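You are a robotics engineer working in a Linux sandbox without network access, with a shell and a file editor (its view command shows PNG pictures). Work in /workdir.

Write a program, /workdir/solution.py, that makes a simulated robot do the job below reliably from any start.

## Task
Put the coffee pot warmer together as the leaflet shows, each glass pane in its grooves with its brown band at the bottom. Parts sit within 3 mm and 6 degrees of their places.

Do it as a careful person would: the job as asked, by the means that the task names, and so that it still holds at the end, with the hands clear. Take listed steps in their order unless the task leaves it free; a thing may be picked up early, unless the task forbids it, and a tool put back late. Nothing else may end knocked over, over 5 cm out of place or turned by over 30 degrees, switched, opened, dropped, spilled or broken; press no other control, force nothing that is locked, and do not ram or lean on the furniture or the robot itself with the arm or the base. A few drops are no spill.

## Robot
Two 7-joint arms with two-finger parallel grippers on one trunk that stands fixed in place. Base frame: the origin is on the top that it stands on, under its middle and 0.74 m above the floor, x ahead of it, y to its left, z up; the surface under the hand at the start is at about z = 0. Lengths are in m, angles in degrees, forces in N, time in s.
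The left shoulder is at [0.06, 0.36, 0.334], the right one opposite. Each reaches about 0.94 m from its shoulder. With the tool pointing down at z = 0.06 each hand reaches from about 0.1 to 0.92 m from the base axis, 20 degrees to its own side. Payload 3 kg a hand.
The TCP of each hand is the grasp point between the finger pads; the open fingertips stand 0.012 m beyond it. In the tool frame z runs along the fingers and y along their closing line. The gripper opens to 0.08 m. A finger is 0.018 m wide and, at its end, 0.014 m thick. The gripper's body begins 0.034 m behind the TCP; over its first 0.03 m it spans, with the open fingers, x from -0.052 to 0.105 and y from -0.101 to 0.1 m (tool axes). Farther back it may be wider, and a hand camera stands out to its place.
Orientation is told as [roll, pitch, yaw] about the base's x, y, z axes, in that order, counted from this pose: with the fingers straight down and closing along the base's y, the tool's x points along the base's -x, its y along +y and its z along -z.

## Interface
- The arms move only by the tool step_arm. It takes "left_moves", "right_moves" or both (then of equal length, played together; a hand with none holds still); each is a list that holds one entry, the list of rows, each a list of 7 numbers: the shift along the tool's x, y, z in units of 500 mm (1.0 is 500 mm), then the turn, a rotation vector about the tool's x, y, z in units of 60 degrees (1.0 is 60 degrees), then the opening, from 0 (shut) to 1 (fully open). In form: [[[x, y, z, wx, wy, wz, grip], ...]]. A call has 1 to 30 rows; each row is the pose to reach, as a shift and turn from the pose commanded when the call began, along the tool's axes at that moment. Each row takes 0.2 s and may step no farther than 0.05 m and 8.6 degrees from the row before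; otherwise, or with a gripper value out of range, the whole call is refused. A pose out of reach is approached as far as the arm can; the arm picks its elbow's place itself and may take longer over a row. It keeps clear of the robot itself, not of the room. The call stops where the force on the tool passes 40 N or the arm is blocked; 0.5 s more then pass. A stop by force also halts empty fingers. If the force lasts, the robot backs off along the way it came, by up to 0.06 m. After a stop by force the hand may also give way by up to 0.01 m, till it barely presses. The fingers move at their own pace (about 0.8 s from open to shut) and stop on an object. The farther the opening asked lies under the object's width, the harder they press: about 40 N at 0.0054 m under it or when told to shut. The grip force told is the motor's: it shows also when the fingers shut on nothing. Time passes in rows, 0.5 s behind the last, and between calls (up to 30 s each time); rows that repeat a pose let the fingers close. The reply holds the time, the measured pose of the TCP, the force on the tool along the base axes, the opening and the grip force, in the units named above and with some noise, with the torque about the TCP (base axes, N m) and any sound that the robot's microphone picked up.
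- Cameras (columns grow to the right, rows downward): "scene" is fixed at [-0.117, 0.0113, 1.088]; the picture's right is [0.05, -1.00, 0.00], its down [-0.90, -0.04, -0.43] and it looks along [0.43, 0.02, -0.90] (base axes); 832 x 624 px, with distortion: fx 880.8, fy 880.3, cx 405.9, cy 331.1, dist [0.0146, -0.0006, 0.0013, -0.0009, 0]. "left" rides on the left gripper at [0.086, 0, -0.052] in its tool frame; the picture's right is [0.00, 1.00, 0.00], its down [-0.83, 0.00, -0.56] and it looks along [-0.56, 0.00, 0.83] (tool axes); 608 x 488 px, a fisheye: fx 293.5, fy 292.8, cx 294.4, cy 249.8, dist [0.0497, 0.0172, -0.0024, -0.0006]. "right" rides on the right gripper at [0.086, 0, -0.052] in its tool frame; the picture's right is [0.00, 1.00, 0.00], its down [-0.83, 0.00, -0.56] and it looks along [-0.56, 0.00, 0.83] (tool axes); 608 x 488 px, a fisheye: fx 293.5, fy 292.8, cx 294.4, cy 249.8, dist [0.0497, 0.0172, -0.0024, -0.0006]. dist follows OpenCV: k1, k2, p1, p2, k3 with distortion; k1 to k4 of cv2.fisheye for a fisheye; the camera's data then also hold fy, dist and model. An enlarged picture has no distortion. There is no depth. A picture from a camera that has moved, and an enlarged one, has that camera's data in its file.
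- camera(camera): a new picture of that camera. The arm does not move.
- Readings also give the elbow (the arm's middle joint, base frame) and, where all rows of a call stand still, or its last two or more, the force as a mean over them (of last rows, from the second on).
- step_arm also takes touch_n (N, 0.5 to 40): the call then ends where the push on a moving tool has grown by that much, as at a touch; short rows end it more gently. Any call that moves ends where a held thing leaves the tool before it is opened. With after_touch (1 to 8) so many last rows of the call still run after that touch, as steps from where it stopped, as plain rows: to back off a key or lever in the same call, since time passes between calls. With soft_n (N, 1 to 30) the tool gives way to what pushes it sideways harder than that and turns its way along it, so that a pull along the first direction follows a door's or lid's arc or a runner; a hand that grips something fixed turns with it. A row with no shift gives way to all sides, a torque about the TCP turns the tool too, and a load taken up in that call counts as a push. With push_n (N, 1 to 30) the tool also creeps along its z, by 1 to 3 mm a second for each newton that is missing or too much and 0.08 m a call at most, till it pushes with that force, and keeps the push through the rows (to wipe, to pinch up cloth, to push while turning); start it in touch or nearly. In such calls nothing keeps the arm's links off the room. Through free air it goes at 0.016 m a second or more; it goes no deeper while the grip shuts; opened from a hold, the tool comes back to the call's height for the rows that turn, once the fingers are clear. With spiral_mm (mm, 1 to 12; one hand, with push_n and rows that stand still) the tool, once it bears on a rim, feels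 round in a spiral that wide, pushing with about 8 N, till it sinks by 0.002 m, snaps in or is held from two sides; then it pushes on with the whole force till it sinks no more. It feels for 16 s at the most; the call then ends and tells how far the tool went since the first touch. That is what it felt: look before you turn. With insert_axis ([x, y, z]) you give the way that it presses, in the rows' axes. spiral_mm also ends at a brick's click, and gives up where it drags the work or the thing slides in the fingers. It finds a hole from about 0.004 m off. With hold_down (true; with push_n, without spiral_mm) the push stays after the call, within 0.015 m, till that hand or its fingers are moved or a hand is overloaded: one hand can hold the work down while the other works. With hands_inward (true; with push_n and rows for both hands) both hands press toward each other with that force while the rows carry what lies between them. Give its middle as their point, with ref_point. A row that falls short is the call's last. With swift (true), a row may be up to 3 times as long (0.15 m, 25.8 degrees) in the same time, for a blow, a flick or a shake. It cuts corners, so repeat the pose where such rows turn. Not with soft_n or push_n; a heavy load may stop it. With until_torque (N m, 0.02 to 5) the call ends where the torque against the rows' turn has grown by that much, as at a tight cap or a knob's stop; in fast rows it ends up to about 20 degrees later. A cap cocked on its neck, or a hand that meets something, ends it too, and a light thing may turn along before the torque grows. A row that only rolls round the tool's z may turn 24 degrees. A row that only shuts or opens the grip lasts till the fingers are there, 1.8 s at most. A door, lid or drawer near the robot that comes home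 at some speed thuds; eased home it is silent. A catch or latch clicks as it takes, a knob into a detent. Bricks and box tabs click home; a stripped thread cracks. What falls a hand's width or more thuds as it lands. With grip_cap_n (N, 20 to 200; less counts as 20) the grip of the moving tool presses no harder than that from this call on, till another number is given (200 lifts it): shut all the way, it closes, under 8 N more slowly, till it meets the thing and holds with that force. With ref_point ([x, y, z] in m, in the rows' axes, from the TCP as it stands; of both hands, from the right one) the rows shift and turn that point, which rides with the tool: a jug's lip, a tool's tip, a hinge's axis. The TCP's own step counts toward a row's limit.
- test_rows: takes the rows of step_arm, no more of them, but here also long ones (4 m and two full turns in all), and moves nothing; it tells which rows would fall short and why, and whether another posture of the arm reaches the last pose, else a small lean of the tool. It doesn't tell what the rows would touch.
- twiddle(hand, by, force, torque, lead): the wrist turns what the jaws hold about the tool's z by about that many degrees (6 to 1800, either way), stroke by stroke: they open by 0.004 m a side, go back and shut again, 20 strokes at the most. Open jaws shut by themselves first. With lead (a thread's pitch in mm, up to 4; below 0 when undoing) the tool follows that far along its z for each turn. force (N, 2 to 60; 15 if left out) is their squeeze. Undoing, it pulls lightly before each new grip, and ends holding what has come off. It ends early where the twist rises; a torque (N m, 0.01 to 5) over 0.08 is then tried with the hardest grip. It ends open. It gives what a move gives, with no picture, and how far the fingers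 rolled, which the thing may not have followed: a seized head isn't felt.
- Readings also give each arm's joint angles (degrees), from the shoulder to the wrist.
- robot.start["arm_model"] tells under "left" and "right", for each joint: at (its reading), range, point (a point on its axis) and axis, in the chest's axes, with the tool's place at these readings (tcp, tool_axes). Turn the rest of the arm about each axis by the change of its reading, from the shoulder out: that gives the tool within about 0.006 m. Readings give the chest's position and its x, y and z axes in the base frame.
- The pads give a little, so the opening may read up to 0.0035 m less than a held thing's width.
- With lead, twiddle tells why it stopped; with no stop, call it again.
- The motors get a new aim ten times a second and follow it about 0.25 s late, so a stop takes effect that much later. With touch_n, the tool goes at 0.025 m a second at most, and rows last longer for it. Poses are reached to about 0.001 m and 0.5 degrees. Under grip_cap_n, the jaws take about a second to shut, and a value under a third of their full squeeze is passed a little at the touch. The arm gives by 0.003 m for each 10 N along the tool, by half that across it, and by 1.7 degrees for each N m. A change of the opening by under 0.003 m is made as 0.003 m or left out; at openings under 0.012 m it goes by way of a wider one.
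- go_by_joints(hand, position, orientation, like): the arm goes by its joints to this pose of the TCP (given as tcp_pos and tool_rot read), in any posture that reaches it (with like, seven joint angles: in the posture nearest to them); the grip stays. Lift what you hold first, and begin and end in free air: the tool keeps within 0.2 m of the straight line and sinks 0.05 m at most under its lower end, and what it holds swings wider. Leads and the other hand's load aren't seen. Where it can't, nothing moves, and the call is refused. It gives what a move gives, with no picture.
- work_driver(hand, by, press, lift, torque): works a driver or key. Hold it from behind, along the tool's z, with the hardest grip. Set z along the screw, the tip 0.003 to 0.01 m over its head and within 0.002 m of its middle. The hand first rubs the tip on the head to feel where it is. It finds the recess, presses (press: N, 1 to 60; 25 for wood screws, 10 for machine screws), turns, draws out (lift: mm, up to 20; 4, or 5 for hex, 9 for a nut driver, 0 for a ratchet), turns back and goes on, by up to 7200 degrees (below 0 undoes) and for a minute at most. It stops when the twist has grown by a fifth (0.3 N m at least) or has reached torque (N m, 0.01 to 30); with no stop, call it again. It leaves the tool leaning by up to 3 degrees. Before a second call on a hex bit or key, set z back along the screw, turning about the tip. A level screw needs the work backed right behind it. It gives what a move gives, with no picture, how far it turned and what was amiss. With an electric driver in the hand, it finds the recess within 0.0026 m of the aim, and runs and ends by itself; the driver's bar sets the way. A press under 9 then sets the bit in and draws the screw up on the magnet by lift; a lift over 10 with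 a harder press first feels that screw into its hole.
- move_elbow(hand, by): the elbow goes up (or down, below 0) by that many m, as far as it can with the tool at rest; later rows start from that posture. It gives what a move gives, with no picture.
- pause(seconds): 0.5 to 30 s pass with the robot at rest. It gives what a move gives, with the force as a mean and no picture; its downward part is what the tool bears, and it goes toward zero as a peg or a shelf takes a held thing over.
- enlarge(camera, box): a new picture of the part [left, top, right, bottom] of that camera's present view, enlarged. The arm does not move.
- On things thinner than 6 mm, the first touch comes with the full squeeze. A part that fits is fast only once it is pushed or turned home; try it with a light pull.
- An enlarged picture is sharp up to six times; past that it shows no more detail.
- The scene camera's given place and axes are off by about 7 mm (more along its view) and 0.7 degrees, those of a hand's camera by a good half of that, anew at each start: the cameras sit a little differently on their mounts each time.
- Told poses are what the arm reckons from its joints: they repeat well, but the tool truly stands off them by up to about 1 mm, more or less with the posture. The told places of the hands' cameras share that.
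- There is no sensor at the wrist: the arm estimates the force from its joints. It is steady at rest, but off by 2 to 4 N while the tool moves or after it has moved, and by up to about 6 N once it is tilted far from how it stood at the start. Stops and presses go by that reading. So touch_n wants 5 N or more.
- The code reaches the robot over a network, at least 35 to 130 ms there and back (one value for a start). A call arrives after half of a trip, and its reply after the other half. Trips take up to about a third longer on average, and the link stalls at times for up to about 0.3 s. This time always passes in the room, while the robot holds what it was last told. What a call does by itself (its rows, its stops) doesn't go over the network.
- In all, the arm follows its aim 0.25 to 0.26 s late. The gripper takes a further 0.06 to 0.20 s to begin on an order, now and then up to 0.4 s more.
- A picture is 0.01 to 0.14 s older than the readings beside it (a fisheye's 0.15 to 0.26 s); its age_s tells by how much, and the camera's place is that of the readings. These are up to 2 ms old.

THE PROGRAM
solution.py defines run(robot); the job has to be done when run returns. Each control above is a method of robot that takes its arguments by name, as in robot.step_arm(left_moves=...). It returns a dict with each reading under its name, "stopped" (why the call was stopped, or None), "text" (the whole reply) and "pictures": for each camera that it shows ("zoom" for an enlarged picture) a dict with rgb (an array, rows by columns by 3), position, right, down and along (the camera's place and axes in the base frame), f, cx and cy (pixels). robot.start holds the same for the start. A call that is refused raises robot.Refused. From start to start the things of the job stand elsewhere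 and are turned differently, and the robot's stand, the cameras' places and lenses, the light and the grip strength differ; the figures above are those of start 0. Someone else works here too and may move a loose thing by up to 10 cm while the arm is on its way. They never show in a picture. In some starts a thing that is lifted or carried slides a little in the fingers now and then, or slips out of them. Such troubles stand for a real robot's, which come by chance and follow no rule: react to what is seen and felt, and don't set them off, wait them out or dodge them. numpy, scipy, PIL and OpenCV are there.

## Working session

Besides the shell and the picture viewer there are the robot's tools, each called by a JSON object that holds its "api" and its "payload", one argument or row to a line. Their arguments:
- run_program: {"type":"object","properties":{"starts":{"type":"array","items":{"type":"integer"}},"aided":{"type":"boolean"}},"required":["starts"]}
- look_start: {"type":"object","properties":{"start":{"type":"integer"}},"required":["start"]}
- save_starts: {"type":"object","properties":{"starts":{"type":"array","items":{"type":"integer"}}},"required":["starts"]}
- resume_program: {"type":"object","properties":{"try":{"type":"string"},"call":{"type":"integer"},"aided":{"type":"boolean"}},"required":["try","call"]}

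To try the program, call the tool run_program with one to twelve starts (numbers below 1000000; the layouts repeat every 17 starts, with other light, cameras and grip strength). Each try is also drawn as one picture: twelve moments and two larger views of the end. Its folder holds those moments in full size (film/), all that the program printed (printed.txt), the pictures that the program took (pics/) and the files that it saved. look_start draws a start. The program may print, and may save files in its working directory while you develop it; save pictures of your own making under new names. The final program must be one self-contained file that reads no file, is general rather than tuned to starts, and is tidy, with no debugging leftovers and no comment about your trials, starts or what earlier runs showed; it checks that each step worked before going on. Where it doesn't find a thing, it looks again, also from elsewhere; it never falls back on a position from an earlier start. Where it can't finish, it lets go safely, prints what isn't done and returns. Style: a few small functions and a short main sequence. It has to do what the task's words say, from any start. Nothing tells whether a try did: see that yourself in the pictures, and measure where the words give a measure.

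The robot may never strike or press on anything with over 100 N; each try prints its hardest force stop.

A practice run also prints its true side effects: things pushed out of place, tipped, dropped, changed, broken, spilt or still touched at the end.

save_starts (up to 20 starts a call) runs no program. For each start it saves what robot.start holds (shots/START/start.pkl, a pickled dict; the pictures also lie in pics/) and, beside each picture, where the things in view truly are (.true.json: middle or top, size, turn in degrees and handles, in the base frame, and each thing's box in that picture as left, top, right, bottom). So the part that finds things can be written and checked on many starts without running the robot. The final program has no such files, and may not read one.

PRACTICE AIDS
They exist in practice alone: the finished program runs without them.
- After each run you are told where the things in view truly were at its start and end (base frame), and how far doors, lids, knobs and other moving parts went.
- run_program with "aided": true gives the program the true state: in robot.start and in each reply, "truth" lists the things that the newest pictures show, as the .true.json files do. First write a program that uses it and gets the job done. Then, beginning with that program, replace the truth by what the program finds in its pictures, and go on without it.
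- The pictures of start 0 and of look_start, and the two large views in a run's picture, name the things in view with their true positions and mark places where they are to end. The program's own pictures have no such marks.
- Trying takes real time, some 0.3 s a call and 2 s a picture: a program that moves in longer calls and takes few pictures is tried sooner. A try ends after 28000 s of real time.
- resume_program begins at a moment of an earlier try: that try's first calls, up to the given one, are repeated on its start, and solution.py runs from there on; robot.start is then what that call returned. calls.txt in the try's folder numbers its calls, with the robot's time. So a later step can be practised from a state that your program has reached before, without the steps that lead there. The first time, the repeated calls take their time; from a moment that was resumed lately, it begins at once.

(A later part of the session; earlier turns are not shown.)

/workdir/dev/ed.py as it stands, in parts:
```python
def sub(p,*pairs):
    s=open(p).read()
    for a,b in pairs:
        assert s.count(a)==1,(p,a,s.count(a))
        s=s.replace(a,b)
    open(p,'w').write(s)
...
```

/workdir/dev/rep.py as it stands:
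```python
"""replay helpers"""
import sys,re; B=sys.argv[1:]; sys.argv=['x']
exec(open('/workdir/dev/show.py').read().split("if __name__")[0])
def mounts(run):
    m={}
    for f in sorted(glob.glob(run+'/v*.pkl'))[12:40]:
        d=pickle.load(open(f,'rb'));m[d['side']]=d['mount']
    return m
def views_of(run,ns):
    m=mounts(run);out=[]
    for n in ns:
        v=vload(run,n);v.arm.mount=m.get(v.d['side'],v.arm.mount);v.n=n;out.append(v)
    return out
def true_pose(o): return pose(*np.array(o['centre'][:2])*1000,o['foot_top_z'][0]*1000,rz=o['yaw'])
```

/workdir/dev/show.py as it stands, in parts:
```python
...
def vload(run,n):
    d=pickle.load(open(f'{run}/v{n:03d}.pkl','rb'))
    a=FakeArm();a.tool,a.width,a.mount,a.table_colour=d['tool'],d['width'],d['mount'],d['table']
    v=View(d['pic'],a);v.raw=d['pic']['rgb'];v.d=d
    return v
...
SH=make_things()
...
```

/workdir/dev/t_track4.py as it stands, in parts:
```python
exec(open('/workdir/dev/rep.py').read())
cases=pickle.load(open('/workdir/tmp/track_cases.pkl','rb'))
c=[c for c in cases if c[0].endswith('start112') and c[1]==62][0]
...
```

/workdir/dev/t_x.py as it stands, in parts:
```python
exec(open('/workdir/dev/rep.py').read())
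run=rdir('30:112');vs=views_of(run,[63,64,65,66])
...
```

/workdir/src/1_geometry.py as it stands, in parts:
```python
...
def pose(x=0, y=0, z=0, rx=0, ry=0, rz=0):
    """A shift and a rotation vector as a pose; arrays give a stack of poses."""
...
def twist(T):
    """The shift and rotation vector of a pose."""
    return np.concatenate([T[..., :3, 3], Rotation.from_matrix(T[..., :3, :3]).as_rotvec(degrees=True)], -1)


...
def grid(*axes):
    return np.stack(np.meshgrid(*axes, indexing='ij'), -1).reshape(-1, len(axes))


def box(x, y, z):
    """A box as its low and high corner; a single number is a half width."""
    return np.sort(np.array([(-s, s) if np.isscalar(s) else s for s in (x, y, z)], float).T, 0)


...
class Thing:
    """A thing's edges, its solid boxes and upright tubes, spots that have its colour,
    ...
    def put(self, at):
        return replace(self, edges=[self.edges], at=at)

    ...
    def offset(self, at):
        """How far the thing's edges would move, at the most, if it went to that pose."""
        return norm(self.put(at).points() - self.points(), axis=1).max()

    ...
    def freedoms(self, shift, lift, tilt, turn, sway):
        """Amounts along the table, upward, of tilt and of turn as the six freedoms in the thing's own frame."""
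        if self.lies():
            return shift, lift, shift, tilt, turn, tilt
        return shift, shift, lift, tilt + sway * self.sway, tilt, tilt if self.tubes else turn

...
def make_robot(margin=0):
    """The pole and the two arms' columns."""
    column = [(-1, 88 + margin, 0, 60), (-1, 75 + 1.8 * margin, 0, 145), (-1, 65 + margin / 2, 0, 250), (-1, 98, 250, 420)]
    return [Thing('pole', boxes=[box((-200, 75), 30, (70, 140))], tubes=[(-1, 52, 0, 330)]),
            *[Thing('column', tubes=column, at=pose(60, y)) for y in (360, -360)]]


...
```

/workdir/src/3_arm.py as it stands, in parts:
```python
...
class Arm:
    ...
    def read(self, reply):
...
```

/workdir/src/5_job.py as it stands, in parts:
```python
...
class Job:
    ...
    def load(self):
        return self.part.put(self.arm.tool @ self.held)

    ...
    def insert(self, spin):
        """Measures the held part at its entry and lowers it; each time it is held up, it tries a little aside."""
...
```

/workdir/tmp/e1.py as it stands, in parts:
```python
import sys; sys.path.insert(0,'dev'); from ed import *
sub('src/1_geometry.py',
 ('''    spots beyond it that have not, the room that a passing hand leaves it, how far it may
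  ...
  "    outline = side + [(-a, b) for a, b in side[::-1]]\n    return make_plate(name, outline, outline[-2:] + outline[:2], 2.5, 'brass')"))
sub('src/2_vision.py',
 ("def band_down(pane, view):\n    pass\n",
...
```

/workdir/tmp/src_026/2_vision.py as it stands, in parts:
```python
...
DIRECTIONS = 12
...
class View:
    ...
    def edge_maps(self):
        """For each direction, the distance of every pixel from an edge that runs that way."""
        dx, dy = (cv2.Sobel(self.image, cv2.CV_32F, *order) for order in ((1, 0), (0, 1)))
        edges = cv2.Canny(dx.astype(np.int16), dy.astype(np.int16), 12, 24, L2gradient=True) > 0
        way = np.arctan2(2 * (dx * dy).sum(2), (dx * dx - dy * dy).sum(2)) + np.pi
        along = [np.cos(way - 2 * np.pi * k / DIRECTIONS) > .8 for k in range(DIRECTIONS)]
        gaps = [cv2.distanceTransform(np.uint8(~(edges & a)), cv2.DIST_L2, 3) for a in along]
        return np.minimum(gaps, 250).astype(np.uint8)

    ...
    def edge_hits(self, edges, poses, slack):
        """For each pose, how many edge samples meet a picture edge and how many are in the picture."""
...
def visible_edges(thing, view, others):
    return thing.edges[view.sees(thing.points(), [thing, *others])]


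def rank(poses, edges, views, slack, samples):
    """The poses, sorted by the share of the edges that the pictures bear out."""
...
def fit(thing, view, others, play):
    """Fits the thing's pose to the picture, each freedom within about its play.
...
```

View /workdir/tmp/show.png

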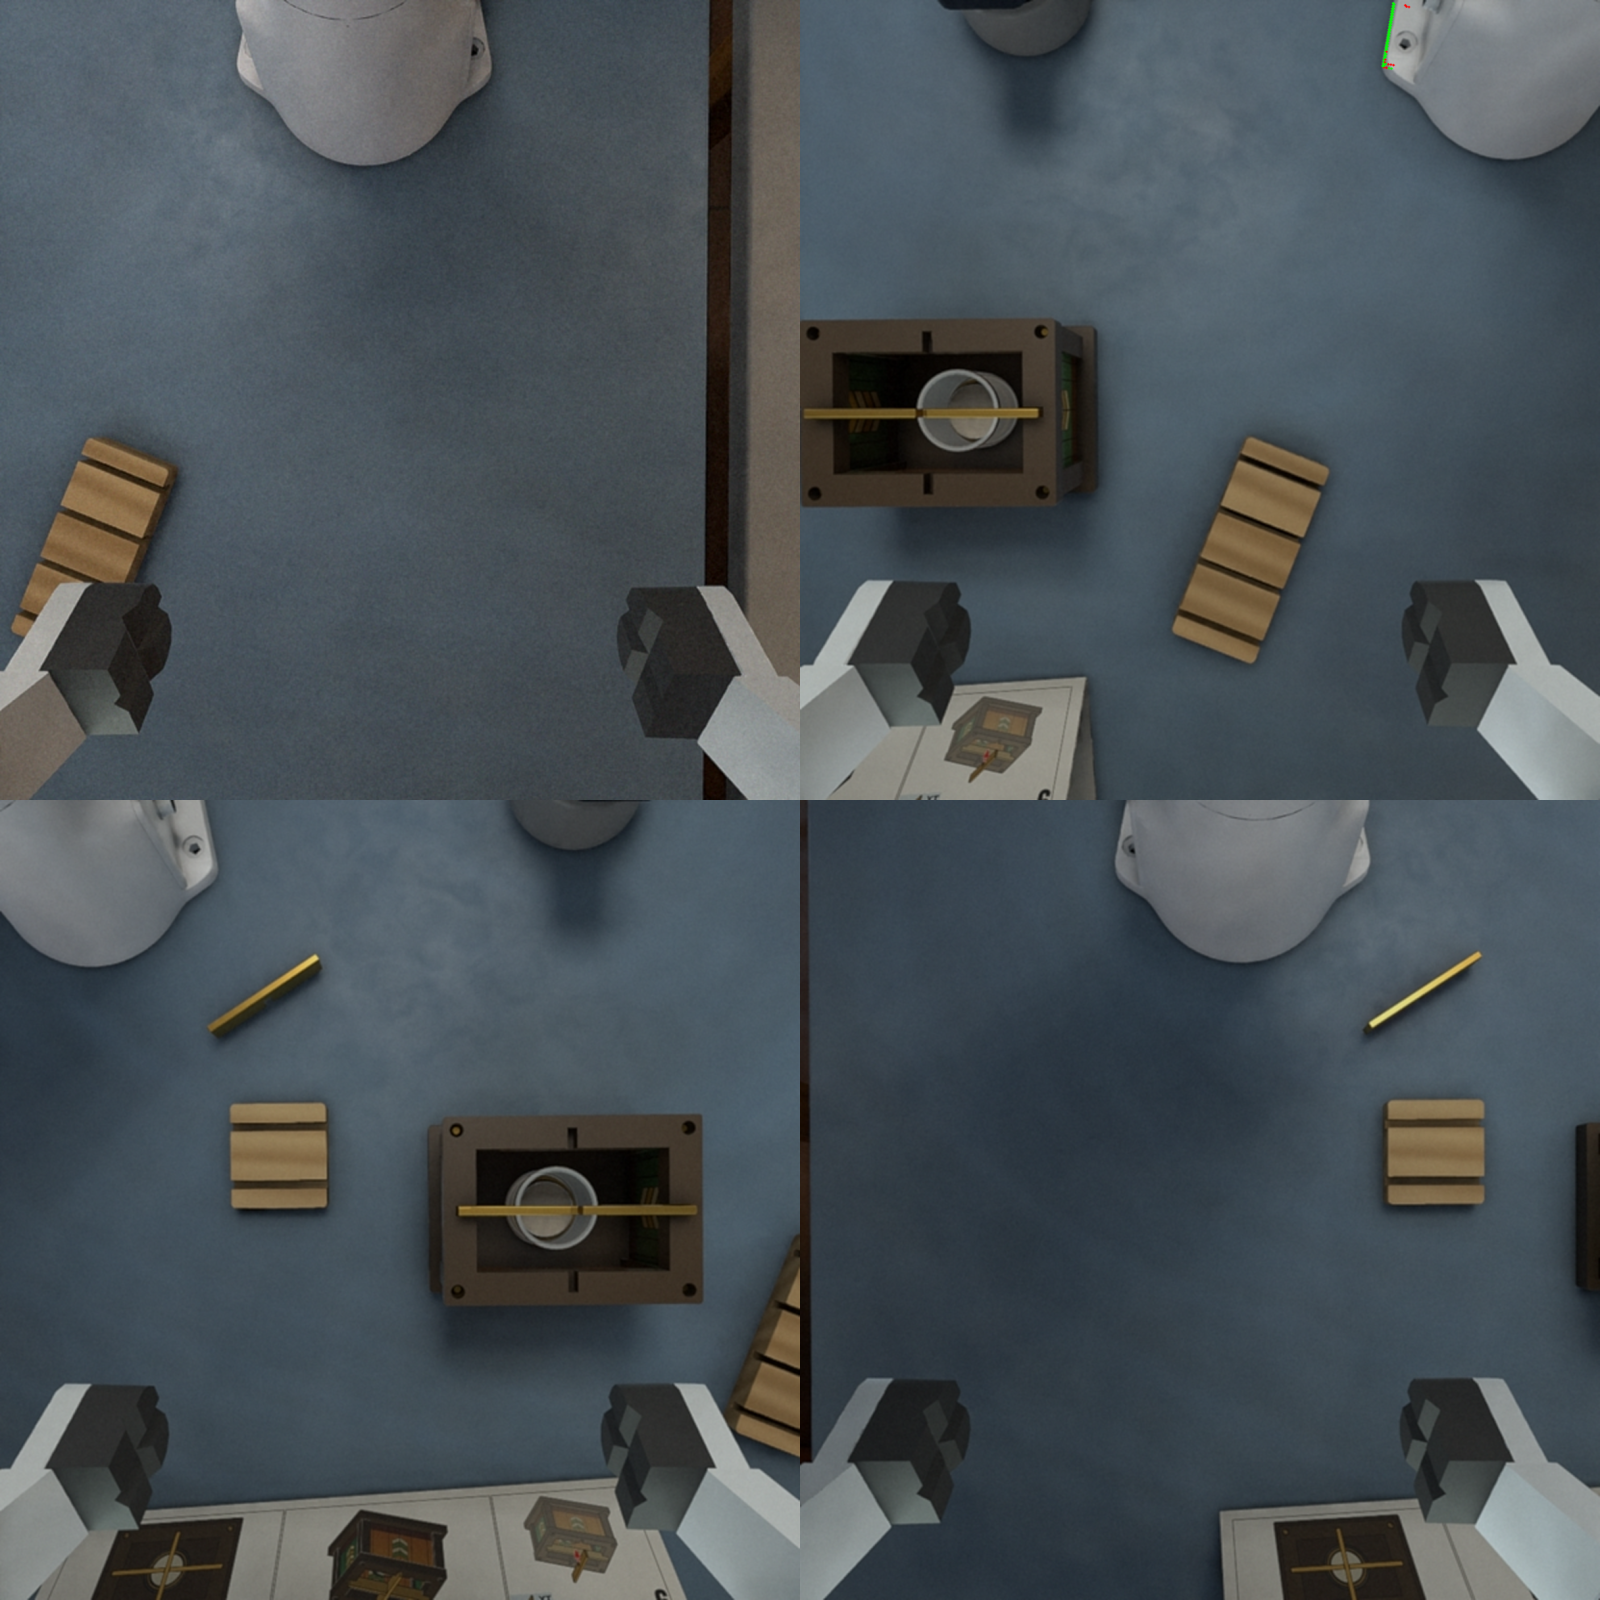

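```bash
cd /workdir && cat > dev/t_track5.py <<'E'
exec(open('/workdir/dev/rep.py').read())
cases=[c for c in pickle.load(open('/workdir/tmp/track_cases.pkl','rb')) if c[5]>.5 and c[3][2,2]>.9 and int(os.path.basename(c[0])[:3])>=16]
cases=cases[int(B[0])::6]
def maps(self,k):
    dx, dy = (cv2.Sobel(self.image, cv2.CV_32F, *order) for order in ((1, 0), (0, 1)))
    grain=np.median(np.hypot(dx,dy).max(2)[::4,::4]);self.grain=grain
    lo=max(12,k*grain)
    edges = cv2.Canny(dx.astype(np.int16), dy.astype(np.int16), lo, 2*lo, L2gradient=True) > 0
    way = np.arctan2(2 * (dx * dy).sum(2), (dx * dx - dy * dy).sum(2)) + np.pi
    along = [np.cos(way - 2 * np.pi * k / DIRECTIONS) > .8 for k in range(DIRECTIONS)]
    return np.minimum([cv2.distanceTransform(np.uint8(~(edges & a)), cv2.DIST_L2, 3) for a in along], 250).astype(np.uint8)
def settle2(thing, view, others, reach, play, div, K):
    edges, at, reach = visible_edges(thing, view, others), thing.at[None], np.array(reach, float)
    while len(edges) and reach[:3].max() > 1:
        shifts = grid(*[np.linspace(-r, r, 7 if r else 1) for r in reach])
        shifts = shifts[np.argsort(norm(shifts, axis=1))]
        at = rank((at[:,None] @ pose(*shifts.T)).reshape(-1,4,4), edges, [view], reach[:3].max() / div, 150)[:K]
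        reach /= 2
    return fit(thing.put(at[0]), view, others, play)
rng=np.random.default_rng(0);res={};G=[]
for run,n,name,prior,at,s,others,mount in cases:
    v=vload(run,n);v.arm.mount=mount;oth=[SH[k].put(a) for k,a in others if k in SH]
    t=SH[name];sh=[rng.uniform(-1,1,6)*np.array(t.freedoms(5,0,0,2,.4)) for _ in range(2)]
    for k in (0,1.5,2):
        v.gaps=maps(v,k)
        if k and k*v.grain<=12: 
            for div in (3,5): res.setdefault((k,div),[]).extend(res[0,div][-2:])
            continue
        for div in (3,5):
            for d in sh:
                a,sup=settle2(t.put(at@pose(*d)),v,oth,t.freedoms(6,0,0,3,1),t.freedoms(3,.7,.1,3,.3),div,1)
                res.setdefault((k,div),[]).append((t.put(at).offset(a)>2.5 and sup<s-.08,name[:7]))
    G.append(v.grain)
print('grain',np.percentile(G,[5,25,50,75,95,100]))
for k,r in res.items(): print(k,len(r),Counter(n for b,n in r if b))
E
export OMP_NUM_THREADS=1; (python dev/t_track5.py 0 > tmp/o0.txt &  python dev/t_track5.py 3 > tmp/o1.txt; wait); cat tmp/o0.txt tmp/o1.txt
```

```text
grain [ 3.81  5.06  6.94  8.75 14.24 17.99]
(0, 3) 368 Counter({'long pa': 8, 'short p': 2})
(0, 5) 368 Counter({'long pa': 12, 'short p': 3, 'short b': 1})
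(1.5, 3) 368 Counter({'long pa': 4, 'short p': 2})
(1.5, 5) 368 Counter({'long pa': 8, 'short p': 4, 'short b': 1})
(2, 3) 368 Counter({'long pa': 5, 'short p': 2})
(2, 5) 368 Counter({'long pa': 8, 'short p': 4, 'short b': 1})
grain [ 3.63  5.23  7.01  9.14 12.8  18.  ]
(0, 3) 368 Counter({'long pa': 3, 'short p': 2, 'short b': 1, 'long ba': 1})
(0, 5) 368 Counter({'long pa': 4, 'short p': 3, 'short b': 1, 'long ba': 1})
(1.5, 3) 368 Counter({'long pa': 1, 'short p': 1})
(1.5, 5) 368 Counter({'long pa': 3, 'short p': 3})
(2, 3) 368 Counter({'short p': 1, 'long pa': 1})
(2, 5) 368 Counter({'long pa': 3, 'short p': 3})
```

```bash
cd /workdir && cat dev/ed.py && python - <<'E'
import sys; sys.path.insert(0,'dev')
from ed import *
sub('src/2_vision.py',"""        edges = cv2.Canny(dx.astype(np.int16), dy.astype(np.int16), 12, 24, L2gradient=True) > 0
""","""        grain = max(1.7 * np.median(np.hypot(dx, dy).max(2)), 12)
        edges = cv2.Canny(dx.astype(np.int16), dy.astype(np.int16), grain, 2 * grain, L2gradient=True) > 0
""")
sub('src/1_geometry.py',"""            *[Thing('column', tubes=column, at=pose(60, y)) for y in (360, -360)]]""","""            *[Thing('column', boxes=[box((-150, 15), 95, (0, 20))], tubes=column, at=pose(60, y)) for y in (360, -360)]]""")
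E
sed -n 96,200p runs/030_start109/log.txt | grep -v "move True" | cut -c1-170
```

```text
def sub(p,*pairs):
    s=open(p).read()
    for a,b in pairs:
        assert s.count(a)==1,(p,a,s.count(a))
        s=s.replace(a,b)
    open(p,'w').write(s)
def between(p,a,b,new):
    s=open(p).read();i=s.index(a);j=s.index(b,i+1) if b else len(s)
    open(p,'w').write(s[:i]+new+s[j:])
[344s c181] grip left 66 -> 66.4 F0.1 at[316.   68.8  56.1]
[347s c184] elbow [ -5.2   7.8  53.3 151.5 -24.2  35.4 -20.4]
[348s c186]   v31 settle base 0.70 d[ 0.08  0.1  -0.08  0.08  0.04  0.04] 
[348s c186]   v31 settle chimney 0.74 d[ 1.16  0.27  0.66  0.06 -0.45 -0.  ] 
[348s c186] FITTED chimney [ 1.2   0.67  0.    0.    0.   -0.  ]
[370s c194]   v32 settle long pane 1 0.61 d[-9.54 -1.6   0.09 -2.15 -0.03  0.04] 
[374s c197]   v33 settle long pane 1 0.50 d[ 2.15 -0.39 -0.79 -0.15  0.08  0.34] 
[380s c201] grip right 0 -> 3.6 F42.9 at[436.9 278.6  68.2]
[381s c202] TOOK long pane 1 ('right', np.float64(5.1), np.float64(180.0), array([ 0.,  0., 63.,  0., -0.,  0.]))
[385s c205]   v34 find_in_fingers long pane 1 0.48 d[-0.56  0.11 -2.99  0.62 -0.08 -0.24] 
[385s c205] NOTE hold long pane 1 v34 [-0.56 -2.99 -0.08] 
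[385s c205]   v34 settle base 0.72 d[ 0.2   2.09 -0.47  0.04  0.07  0.3 ] 
[390s c209]   v35 find_in_fingers long pane 1 0.45 d[ -1.2    0.52 -16.38   0.51   0.29  -0.15] 
[390s c209] NOTE hold long pane 1 v35 [ -0.66 -13.4    0.37] 
[390s c209]   v35 settle base 0.74 d[ 0.05  0.14  0.34  0.07 -0.02  0.04] 
[395s c212] STOP step_arm stopped in row 5 (right hand): the force on the tool changed by as much as was asked; the commanded pose now lies on the row's line, as far alon
[395s c212]     move False z152.5 off[-0.4   0.76  0.05] goal[-0.4   0.76 55.22] F[0.2, 0.9, 0.1] w3.6 q[ -6.2  25.8  60.8 130.5 -35.6  41.6 -10.8]
[396s c213] NOTE retry long pane 1
[400s c216]   v36 find_in_fingers long pane 1 0.56 d[-0.09 -0.35 -1.37  0.17  0.08  0.  ] 
[400s c216] NOTE hold long pane 1 v36 [ 1.04 15.02 -0.21] 
[400s c216]   v36 settle base 0.71 d[ 0.02  0.03 -0.12 -0.02 -0.01 -0.03] 
[405s c220]   v37 find_in_fingers long pane 1 0.50 d[-0.42 -0.12 -4.23  0.51 -0.36 -0.06] 
[405s c220] NOTE hold long pane 1 v37 [-0.33 -2.86 -0.44] 
[405s c220]   v37 settle base 0.74 d[-0.06 -0.29  0.34  0.02  0.01  0.  ] 
[408s c223] NOTE retry long pane 1
[412s c226]   v38 find_in_fingers long pane 1 0.58 d[-0.16 -0.42  0.51  0.27 -0.05 -0.  ] 
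[412s c226] NOTE hold long pane 1 v38 [0.29 4.75 0.31] 
[412s c226]   v38 settle base 0.72 d[ 0.27  0.46 -0.03 -0.   -0.06 -0.02] 
[417s c230]   v39 find_in_fingers long pane 1 0.42 d[-0.42 -0.16 -4.89  0.31 -0.84 -0.32] 
[417s c230] NOTE hold long pane 1 v39 [-0.26 -5.4  -0.79] 
[417s c230]   v39 settle base 0.75 d[-0.27 -0.45 -0.14 -0.    0.07  0.02] 
[420s c233] NOTE retry long pane 1
[424s c236]   v40 find_in_fingers long pane 1 0.53 d[ 0.78 -0.07  0.22  0.29 -0.11 -0.03] 
[424s c236] NOTE hold long pane 1 v40 [1.27 5.09 0.73] 
[424s c236]   v40 settle base 0.71 d[-0.13 -0.12 -0.36 -0.04  0.13 -0.03] 
[429s c240]   v41 find_in_fingers long pane 1 0.49 d[-0.31  0.09 -7.53  0.42 -0.8   0.12] 
[429s c240] NOTE hold long pane 1 v41 [-1.1  -7.75 -0.69] 
[429s c240]   v41 settle base 0.74 d[-0.09  0.16  0.21  0.05 -0.03  0.02] 
[433s c243] STOP step_arm stopped in row 4 (right hand): the force on the tool changed by as much as was asked; the commanded pose now lies on the row's line, as far alon
[433s c243]     move False z146.6 off[-0.55  0.79  0.04] goal[-0.55  0.79 58.18] F[0.7, -0.4, 1.6] w3.6 q[ -3.6  25.6  58.3 130.2 -35.3  41.7 -10.1]
[434s c244] NOTE retry long pane 1
[438s c247]   v42 find_in_fingers long pane 1 0.48 d[-0.24  0.22 -0.04  0.66  0.02 -0.82] 
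[438s c247] NOTE hold long pane 1 v42 [0.17 7.49 0.81] 
[438s c247]   v42 settle base 0.69 d[ 0.13 -0.15 -0.2  -0.03  0.01 -0.04] 
[443s c251]   v43 find_in_fingers long pane 1 0.51 d[-0.5  -0.18  0.22 -0.17  0.06  0.17] 
[443s c251]   v43 settle base 0.73 d[ 0.11  0.35  0.14  0.   -0.09  0.13] 
[446s c254] NOTE retry long pane 1
[450s c257]   v44 find_in_fingers long pane 1 0.45 d[ 0.12  0.3   0.12  0.74 -0.08 -0.83] 
[450s c257]   v44 settle base 0.70 d[-0.07 -0.31 -0.04 -0.04 -0.02 -0.09] 
[455s c261]   v45 find_in_fingers long pane 1 0.44 d[-0.08 -0.22 -0.4  -0.03 -0.06 -0.28] 
[455s c261]   v45 settle base 0.73 d[ 0.02  0.24  0.25 -0.01 -0.    0.05] 
[459s c264] STOP step_arm stopped in row 3 (right hand): the force on the tool changed by as much as was asked; the commanded pose now lies on the row's line, as far alon
[459s c264]     move False z142.8 off[-0.01  0.22  0.02] goal[-0.01  0.22 61.93] F[0.3, 1.2, 2.9] w3.6 q[ -2.6  25.3  56.8 130.7 -35.3  40.3 -11.1]
[460s c265] NOTE retry long pane 1
[464s c268]   v46 find_in_fingers long pane 1 0.43 d[-0.8  -0.06  0.67 -0.39 -0.03 -0.03] 
[464s c268]   v46 settle base 0.70 d[ 0.16 -0.17 -0.12  0.02  0.05 -0.03] 
[468s c272]   v47 find_in_fingers long pane 1 0.45 d[-0.78 -0.18 -1.56 -0.56  0.17 -0.15] 
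[468s c272]   v47 settle base 0.72 d[-0.11  0.05 -0.04  0.01 -0.01  0.01] 
[472s c275] STOP step_arm stopped in row 5 (right hand): the force on the tool changed by as much as was asked; the commanded pose now lies on the row's line, as far alon
[472s c275]     move False z139.0 off[0.1  1.04 0.04] goal[ 0.1   1.04 56.59] F[-0.3, 0.8, 0.9] w3.6 q[ -1.4  25.9  55.5 130.1 -33.9  39.8 -12.3]
[473s c276] NOTE retry long pane 1
[477s c279]   v48 find_in_fingers long pane 1 0.37 d[ 0.14 -0.08 -0.02 -0.57  0.01 -0.01] 
[477s c279]   v48 settle base 0.66 d[-0.3  -0.26 -0.31 -0.01  0.02 -0.02] 
[482s c283]   v49 find_in_fingers long pane 1 0.42 d[ 0.16 -0.21  0.18 -0.36  0.05 -0.24] 
[482s c283]   v49 settle base 0.70 d[0.19 0.44 0.41 0.07 0.   0.03] 
[486s c286] STOP step_arm stopped in row 5 (right hand): the force on the tool changed by as much as was asked; the commanded pose now lies on the row's line, as far alon
[486s c286]     move False z135.8 off[-0.14  1.68 -0.08] goal[-0.14  1.68 54.69] F[-0.9, 0.1, 0.9] w3.6 q[ -0.7  25.6  54.4 130.4 -32.9  39.5 -12.9]
[487s c287] NOTE retry long pane 1
[491s c290]   v50 find_in_fingers long pane 1 0.37 d[ 0.25 -0.15  0.49 -0.65 -0.05 -0.13] 
[491s c290]   v50 settle base 0.66 d[ 0.   -0.19 -0.09  0.03 -0.03 -0.01] 
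[496s c294]   v51 find_in_fingers long pane 1 0.40 d[ 0.06 -0.33 -0.18 -0.57  0.04 -0.42] 
[496s c294]   v51 settle base 0.71 d[ 0.23  0.23  0.14 -0.03  0.    0.  ] 
[500s c297] STOP step_arm stopped in row 7 (right hand): the force on the tool changed by as much as was asked; the commanded pose now lies on the row's line, as far alon
[500s c297]     move False z130.4 off[-0.05  0.84 -0.06] goal[-0.05  0.84 49.75] F[0.5, 0.9, 1.4] w3.6 q[  1.5  26.1  52.3 129.8 -33.   39.1 -12.8]
[501s c298] NOTE retry long pane 1
[505s c301]   v52 find_in_fingers long pane 1 0.38 d[ 0.99 -0.18  0.41  0.65 -0.07 -0.07] 
[505s c301]   v52 settle base 0.62 d[-0.06 -0.28 -0.32  0.01  0.03 -0.03] 
[510s c305]   v53 find_in_fingers long pane 1 0.38 d[ 0.75 -0.31 -0.16  0.08 -0.04 -0.73] 
[510s c305]   v53 settle base 0.68 d[ 0.13  0.21  0.31 -0.05 -0.06  0.03] 
[514s c308] STOP step_arm stopped in row 6 (right hand): the force on the tool changed by as much as was asked; the commanded pose now lies on the row's line, as far alon
[514s c308]     move False z132.0 off[0.56 0.81 0.02] goal[ 0.56  0.81 51.42] F[-0.1, 1.0, 0.9] w3.6 q[  1.9  24.   51.6 131.6 -33.2  37.4 -12.4]
[515s c309] TROUBLE the long pane 1 does not go into its place
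[519s c312]   v54 find_in_fingers long pane 1 0.43 d[ -0.18   0.35 -15.76   0.65  -0.07   0.18] Traceback (most recent call last):
  File "<stdin>", line 3, in <module>
  File "/workdir/dev/ed.py", line 3, in sub
    for a,b in pairs:
        ^^^
ValueError: too many values to unpack (expected 2)
```

```bash
cd /workdir && python - <<'E'
import sys; sys.path.insert(0,'dev')
from ed import *
sub('src/2_vision.py',("""        edges = cv2.Canny(dx.astype(np.int16), dy.astype(np.int16), 12, 24, L2gradient=True) > 0
""","""        grain = max(1.7 * np.median(np.hypot(dx, dy).max(2)), 12)
        edges = cv2.Canny(dx.astype(np.int16), dy.astype(np.int16), grain, 2 * grain, L2gradient=True) > 0
"""))
sub('src/1_geometry.py',("""            *[Thing('column', tubes=column, at=pose(60, y)) for y in (360, -360)]]""","""            *[Thing('column', boxes=[box((-150, 15), 95, (0, 20))], tubes=column, at=pose(60, y)) for y in (360, -360)]]"""))
E
export OMP_NUM_THREADS=1; python dev/show.py 30:109 32 33 34r 35r 36r 43r 45r 49r 53r; sed -n 200,232p runs/030_start109/log.txt | grep -v "move True" | cut -c1-170
```

```text
[519s c312]   v54 find_in_fingers long pane 1 0.43 d[ -0.18   0.35 -15.76   0.65  -0.07   0.18] 
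[519s c312] NOTE hold long pane 1 v54 [ -1.2  -16.18   0.01] 
[528s c316] grip right 17 -> 16.7 F0.0 at[434.1 279.4  83.3]
[531s c319] elbow [ 53.4  47.8   8.7  76.6  -8.5  56.1 -17.6]
[550s c327] grip left 80 -> 79.9 F0.0 at[353.9 390.1 349.8]
[571s c337] grip right 80 -> 79.9 F0.0 at[354.  130.1 349.7]
[585s c349]   search base 0.70 at[317.37  71.51  -0.2  -89.63] 
[585s c349]   search frame 0.82 at[437.92 -92.6    0.28  -8.81] 
[585s c349]   search leaflet 0.78 at[648.02  65.94   0.   -88.7 ] 
[585s c349]   search bar stand 0.73 at[ 276.84 -118.96    0.14 -179.74] 
[585s c349]   search long pane 1 0.62 at[430.9  250.94   5.96  81.95] 
[585s c349]   search long pane 1 0.46 at[501.41 244.48   1.67 -75.14] 
[585s c349]   search long pane 2 0.58 at[474.79 268.69   5.99 -97.93] 
[585s c349]   search long pane 2 0.46 at[410.18 272.82   2.07  63.42] 
[585s c349]   search short pane 1 0.64 at[356.29 285.37   5.95 -98.14] 
[585s c349]   search short pane 1 0.50 at[435.26 263.91   1.95 -75.11] 
[585s c349]   search short pane 2 0.59 at[395.45 279.61   6.    81.9 ] 
[585s c349]   search short pane 2 0.47 at[476.7  257.23   2.   -75.39] 
[585s c349]   search long bar 0.73 at[239.78 241.78  -0.16 -32.68] 
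[585s c349]   search short bar 0.76 at[101.28  81.15  -0.06  39.28] 
[623s c353]   v59 settle long pane 1 0.78 d[-0.61 -0.62 -0.07  0.33 -0.11  0.36] 
[626s c356]   v60 settle long pane 1 0.75 d[ 0.4   0.15 -0.05 -0.09 -0.06  0.04] 
[632s c360] grip right 0 -> 3.5 F43.9 at[431.4 250.6  68.8]
[633s c361] TOOK long pane 1 ('right', np.float64(5.2), np.float64(0.0), array([ 0.,  0., 63.,  0., -0.,  0.]))
[633s c361] NOTE retry long pane 1
[637s c364]   v61 find_in_fingers long pane 1 0.71 d[-0.45 -0.39  0.26  0.37 -0.01  0.41] 
[637s c364]   v61 settle base 0.73 d[ 1.95 -1.21 -0.22 -0.01 -0.01  0.02] 
[642s c368]   v62 find_in_fingers long pane 1 0.68 d[-0.3  -0.34 -0.09  0.32 -0.12  0.43] 
[642s c368]   v62 settle base 0.73 d[ 0.04  0.04  0.44  0.03 -0.09  0.08] 
```

View /workdir/tmp/show.png

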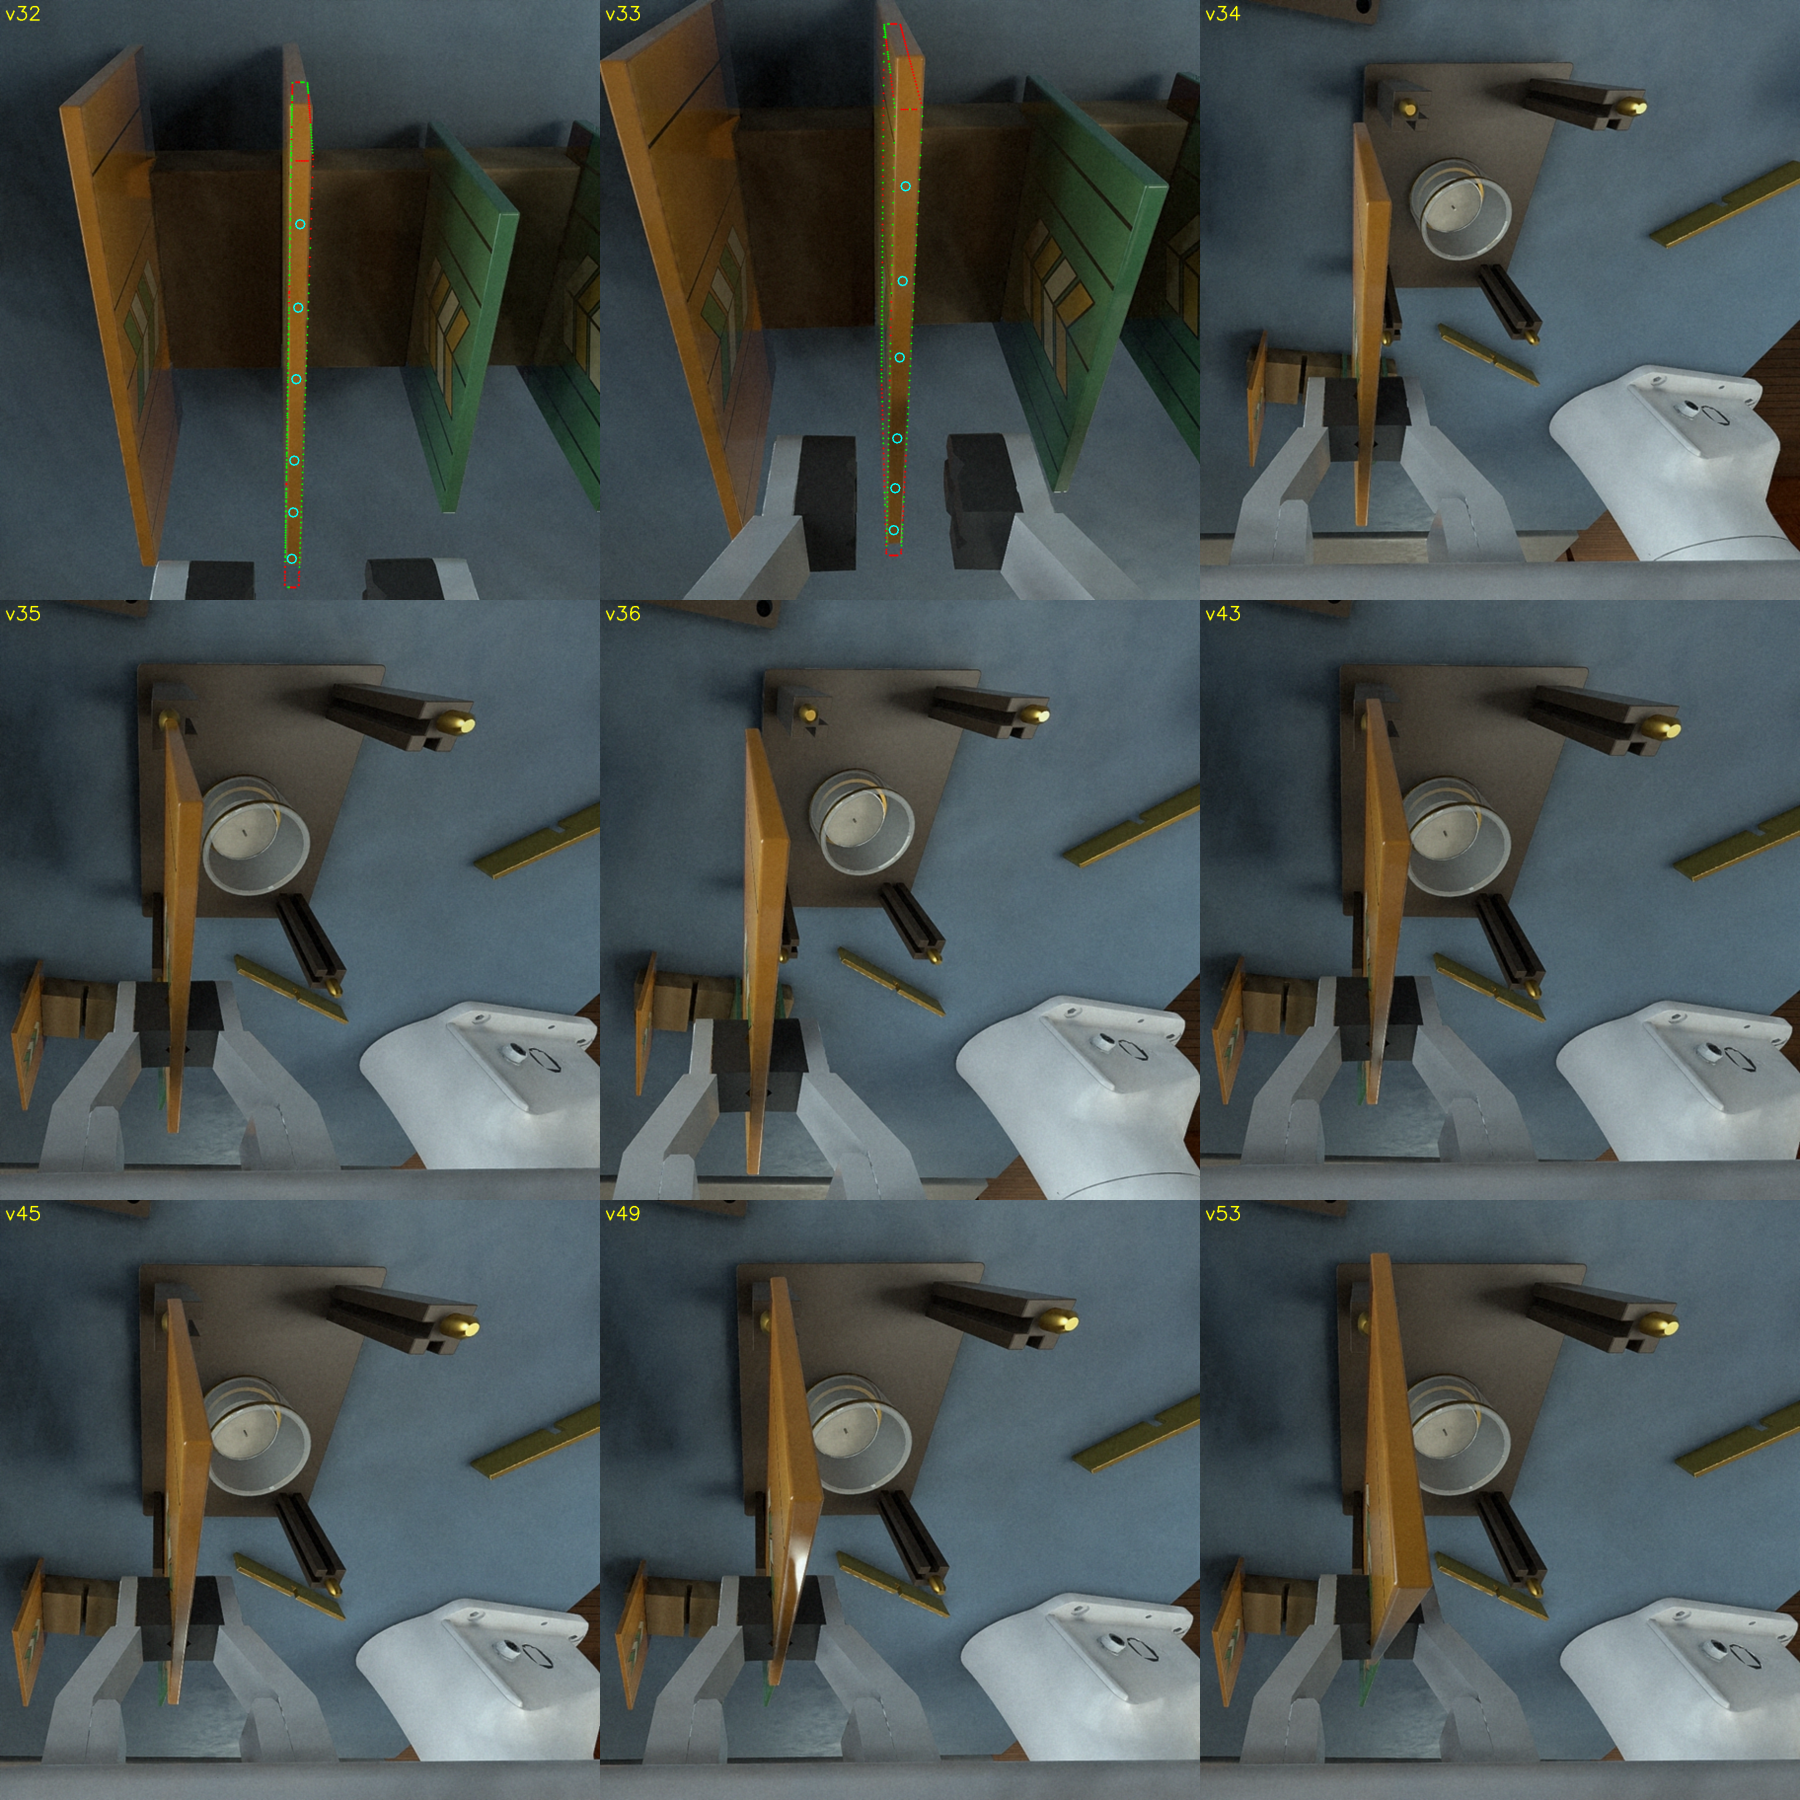

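```bash
cd /workdir && cat > dev/t_track6.py <<'E'
exec(open('/workdir/dev/rep.py').read())
cases=[c for c in pickle.load(open('/workdir/tmp/track_cases.pkl','rb')) if c[5]>.45 and c[3][2,2]>.9 and ('pane' in c[2] or 'bar' in c[2])]
# reference: pairs of looks that agree
pairs=[(a,b) for a,b in zip(cases,cases[1:]) if a[0]==b[0] and b[1]==a[1]+1 and a[2]==b[2]]
d1=np.array([twist(inv(a[3])@a[4]) for a,b in pairs]);d2=np.array([twist(inv(b[3])@b[4]) for a,b in pairs])
print(len(pairs),'first',np.percentile(abs(d1[:,0]),[50,75,90,97,100]),'second',np.percentile(abs(d2[:,0]),[50,75,90,97,100]))
for (a,b),x,y in zip(pairs,d1,d2):
    if abs(x[0])>5 or abs(y[0])>1.5: print(os.path.basename(a[0]),a[1],a[2],x[[0,1,5]],y[[0,1,5]],round(a[5],2),round(b[5],2))
pickle.dump(pairs,open('/workdir/tmp/track_pairs.pkl','wb'))
E
export OMP_NUM_THREADS=1; python dev/t_track6.py
```

```text
365 first [ 0.97  1.68  2.28  2.87 10.06] second [0.15 0.27 0.46 0.77 2.92]
015_start43 103 long pane 2 [-7.8   0.69 -0.04] [-1.56  0.4  -0.16] 0.52 0.52
016_start60 69 short bar [-3.97 -0.63  0.12] [-2.92 -0.16 -0.05] 0.54 0.48
017_start67 77 short bar [10.06 -3.57 -1.02] [ 1.54  0.27 -0.02] 0.48 0.47
030_start109 32 long pane 1 [-9.54 -1.6   0.04] [ 2.15 -0.39  0.34] 0.61 0.5
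030_start113 44 short pane 1 [-6.8 -2.3  0.1] [ 0.1   0.15 -0.  ] 0.71 0.68
```

```bash
cd /workdir && cat > dev/t_track7.py <<'E'
exec(open('/workdir/dev/rep.py').read())
pairs=pickle.load(open('/workdir/tmp/track_pairs.pkl','rb'))
def settle2(thing, view, others, reach, play, pull=0, ends=0):
    edges, at, reach = visible_edges(thing, view, others), thing.at, np.array(reach, float)
    if ends and len(edges):
        k=np.abs(edges[:,3:]).argmax(1);edges=np.r_[edges,*[edges[k==1]]*ends]
    while len(edges) and reach[:3].max() > 1:
        shifts = grid(*[np.linspace(-r, r, 7 if r else 1) for r in reach])
        shifts = shifts[np.argsort(norm(shifts, axis=1))]
        poses=at @ pose(*shifts.T);e=edges[np.linspace(0, len(edges) - 1, 150).astype(int)]
        hits,count=view.edge_hits(e,poses,reach[:3].max() / 3)
        at=poses[np.argmax(hits/(count+45)-pull*norm((poses-thing.at)[:,:3,3],axis=1))]
        reach /= 2
    return fit(thing.put(at), view, others, play)
V=[(0,0),(.002,0),(0,1),(0,2),(.002,2)]
rng=np.random.default_rng(0);res={}
bad={('015_start43',103),('016_start60',69),('030_start109',32),('017_start67',77)}
for a,b in pairs[int(B[0])::2]:
    run,n,name,prior,at,s,others,mount=a;key=os.path.basename(run),n
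    if key==('017_start67',77): continue
    v=vload(run,n);v.arm.mount=mount;oth=[SH[k].put(x) for k,x in others if k in SH];t=SH[name]
    if key in bad:
        for k in V: 
            x,sup=settle2(t.put(prior),v,oth,t.freedoms(6,0,0,3,1),t.freedoms(3,.7,.1,3,.3),*k);print(key,k,twist(inv(prior)@x),round(sup,2))
        continue
    for d in [rng.uniform(-1,1,6)*np.array(t.freedoms(5,0,0,2,.4)) for _ in range(1)]:
        for k in V:
            x,sup=settle2(t.put(at@pose(*d)),v,oth,t.freedoms(6,0,0,3,1),t.freedoms(3,.7,.1,3,.3),*k)
            e=twist(inv(at)@x);res.setdefault(k,[]).append((abs(e[0])>2,t.put(at).offset(x)>2.5))
for k,r in res.items(): print(k,len(r),np.sum(r,0))
E
export OMP_NUM_THREADS=1; (python dev/t_track7.py 0 > tmp/o0.txt &  python dev/t_track7.py 1 > tmp/o1.txt; wait); cat tmp/o0.txt tmp/o1.txt
```

```text
('015_start43', 103) (0, 0) [-1.08 -4.58 -0.67 -4.36  0.   -0.2 ] 0.63
('015_start43', 103) (0.002, 0) [-1.08 -4.58 -0.67 -4.36  0.   -0.2 ] 0.63
('015_start43', 103) (0, 1) [-1.08 -4.58 -0.68 -4.37  0.   -0.18] 0.63
('015_start43', 103) (0, 2) [-1.08 -4.58 -0.68 -4.37  0.   -0.18] 0.63
('015_start43', 103) (0.002, 2) [-1.08 -4.58 -0.68 -4.37  0.   -0.18] 0.63
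(0, 0) 181 [0 4]
(0.002, 0) 181 [0 5]
(0, 1) 181 [0 4]
(0, 2) 181 [0 4]
(0.002, 2) 181 [0 4]
('016_start60', 69) (0, 0) [-3.94 -0.6  -0.21  0.03  0.02  0.02] 0.68
('016_start60', 69) (0.002, 0) [-3.94 -0.6  -0.21  0.03  0.02  0.02] 0.68
('016_start60', 69) (0, 1) [-3.94 -0.6  -0.21  0.03  0.02  0.02] 0.68
('016_start60', 69) (0, 2) [-3.34 -0.63 -0.12 -0.02  0.02  0.09] 0.66
('016_start60', 69) (0.002, 2) [-3.34 -0.63 -0.12 -0.02  0.02  0.09] 0.66
('030_start109', 32) (0, 0) [-0.16  0.67 -0.42 -0.27  0.16  0.45] 0.8
('030_start109', 32) (0.002, 0) [-0.16  0.67 -0.42 -0.27  0.16  0.45] 0.8
('030_start109', 32) (0, 1) [-0.16  0.67 -0.42 -0.27  0.16  0.45] 0.8
('030_start109', 32) (0, 2) [-0.16  0.67 -0.42 -0.27  0.16  0.45] 0.8
('030_start109', 32) (0.002, 2) [-0.16  0.67 -0.42 -0.27  0.16  0.45] 0.8
(0, 0) 180 [0 5]
(0.002, 0) 180 [0 6]
(0, 1) 180 [0 6]
(0, 2) 180 [0 6]
(0.002, 2) 180 [0 5]
```

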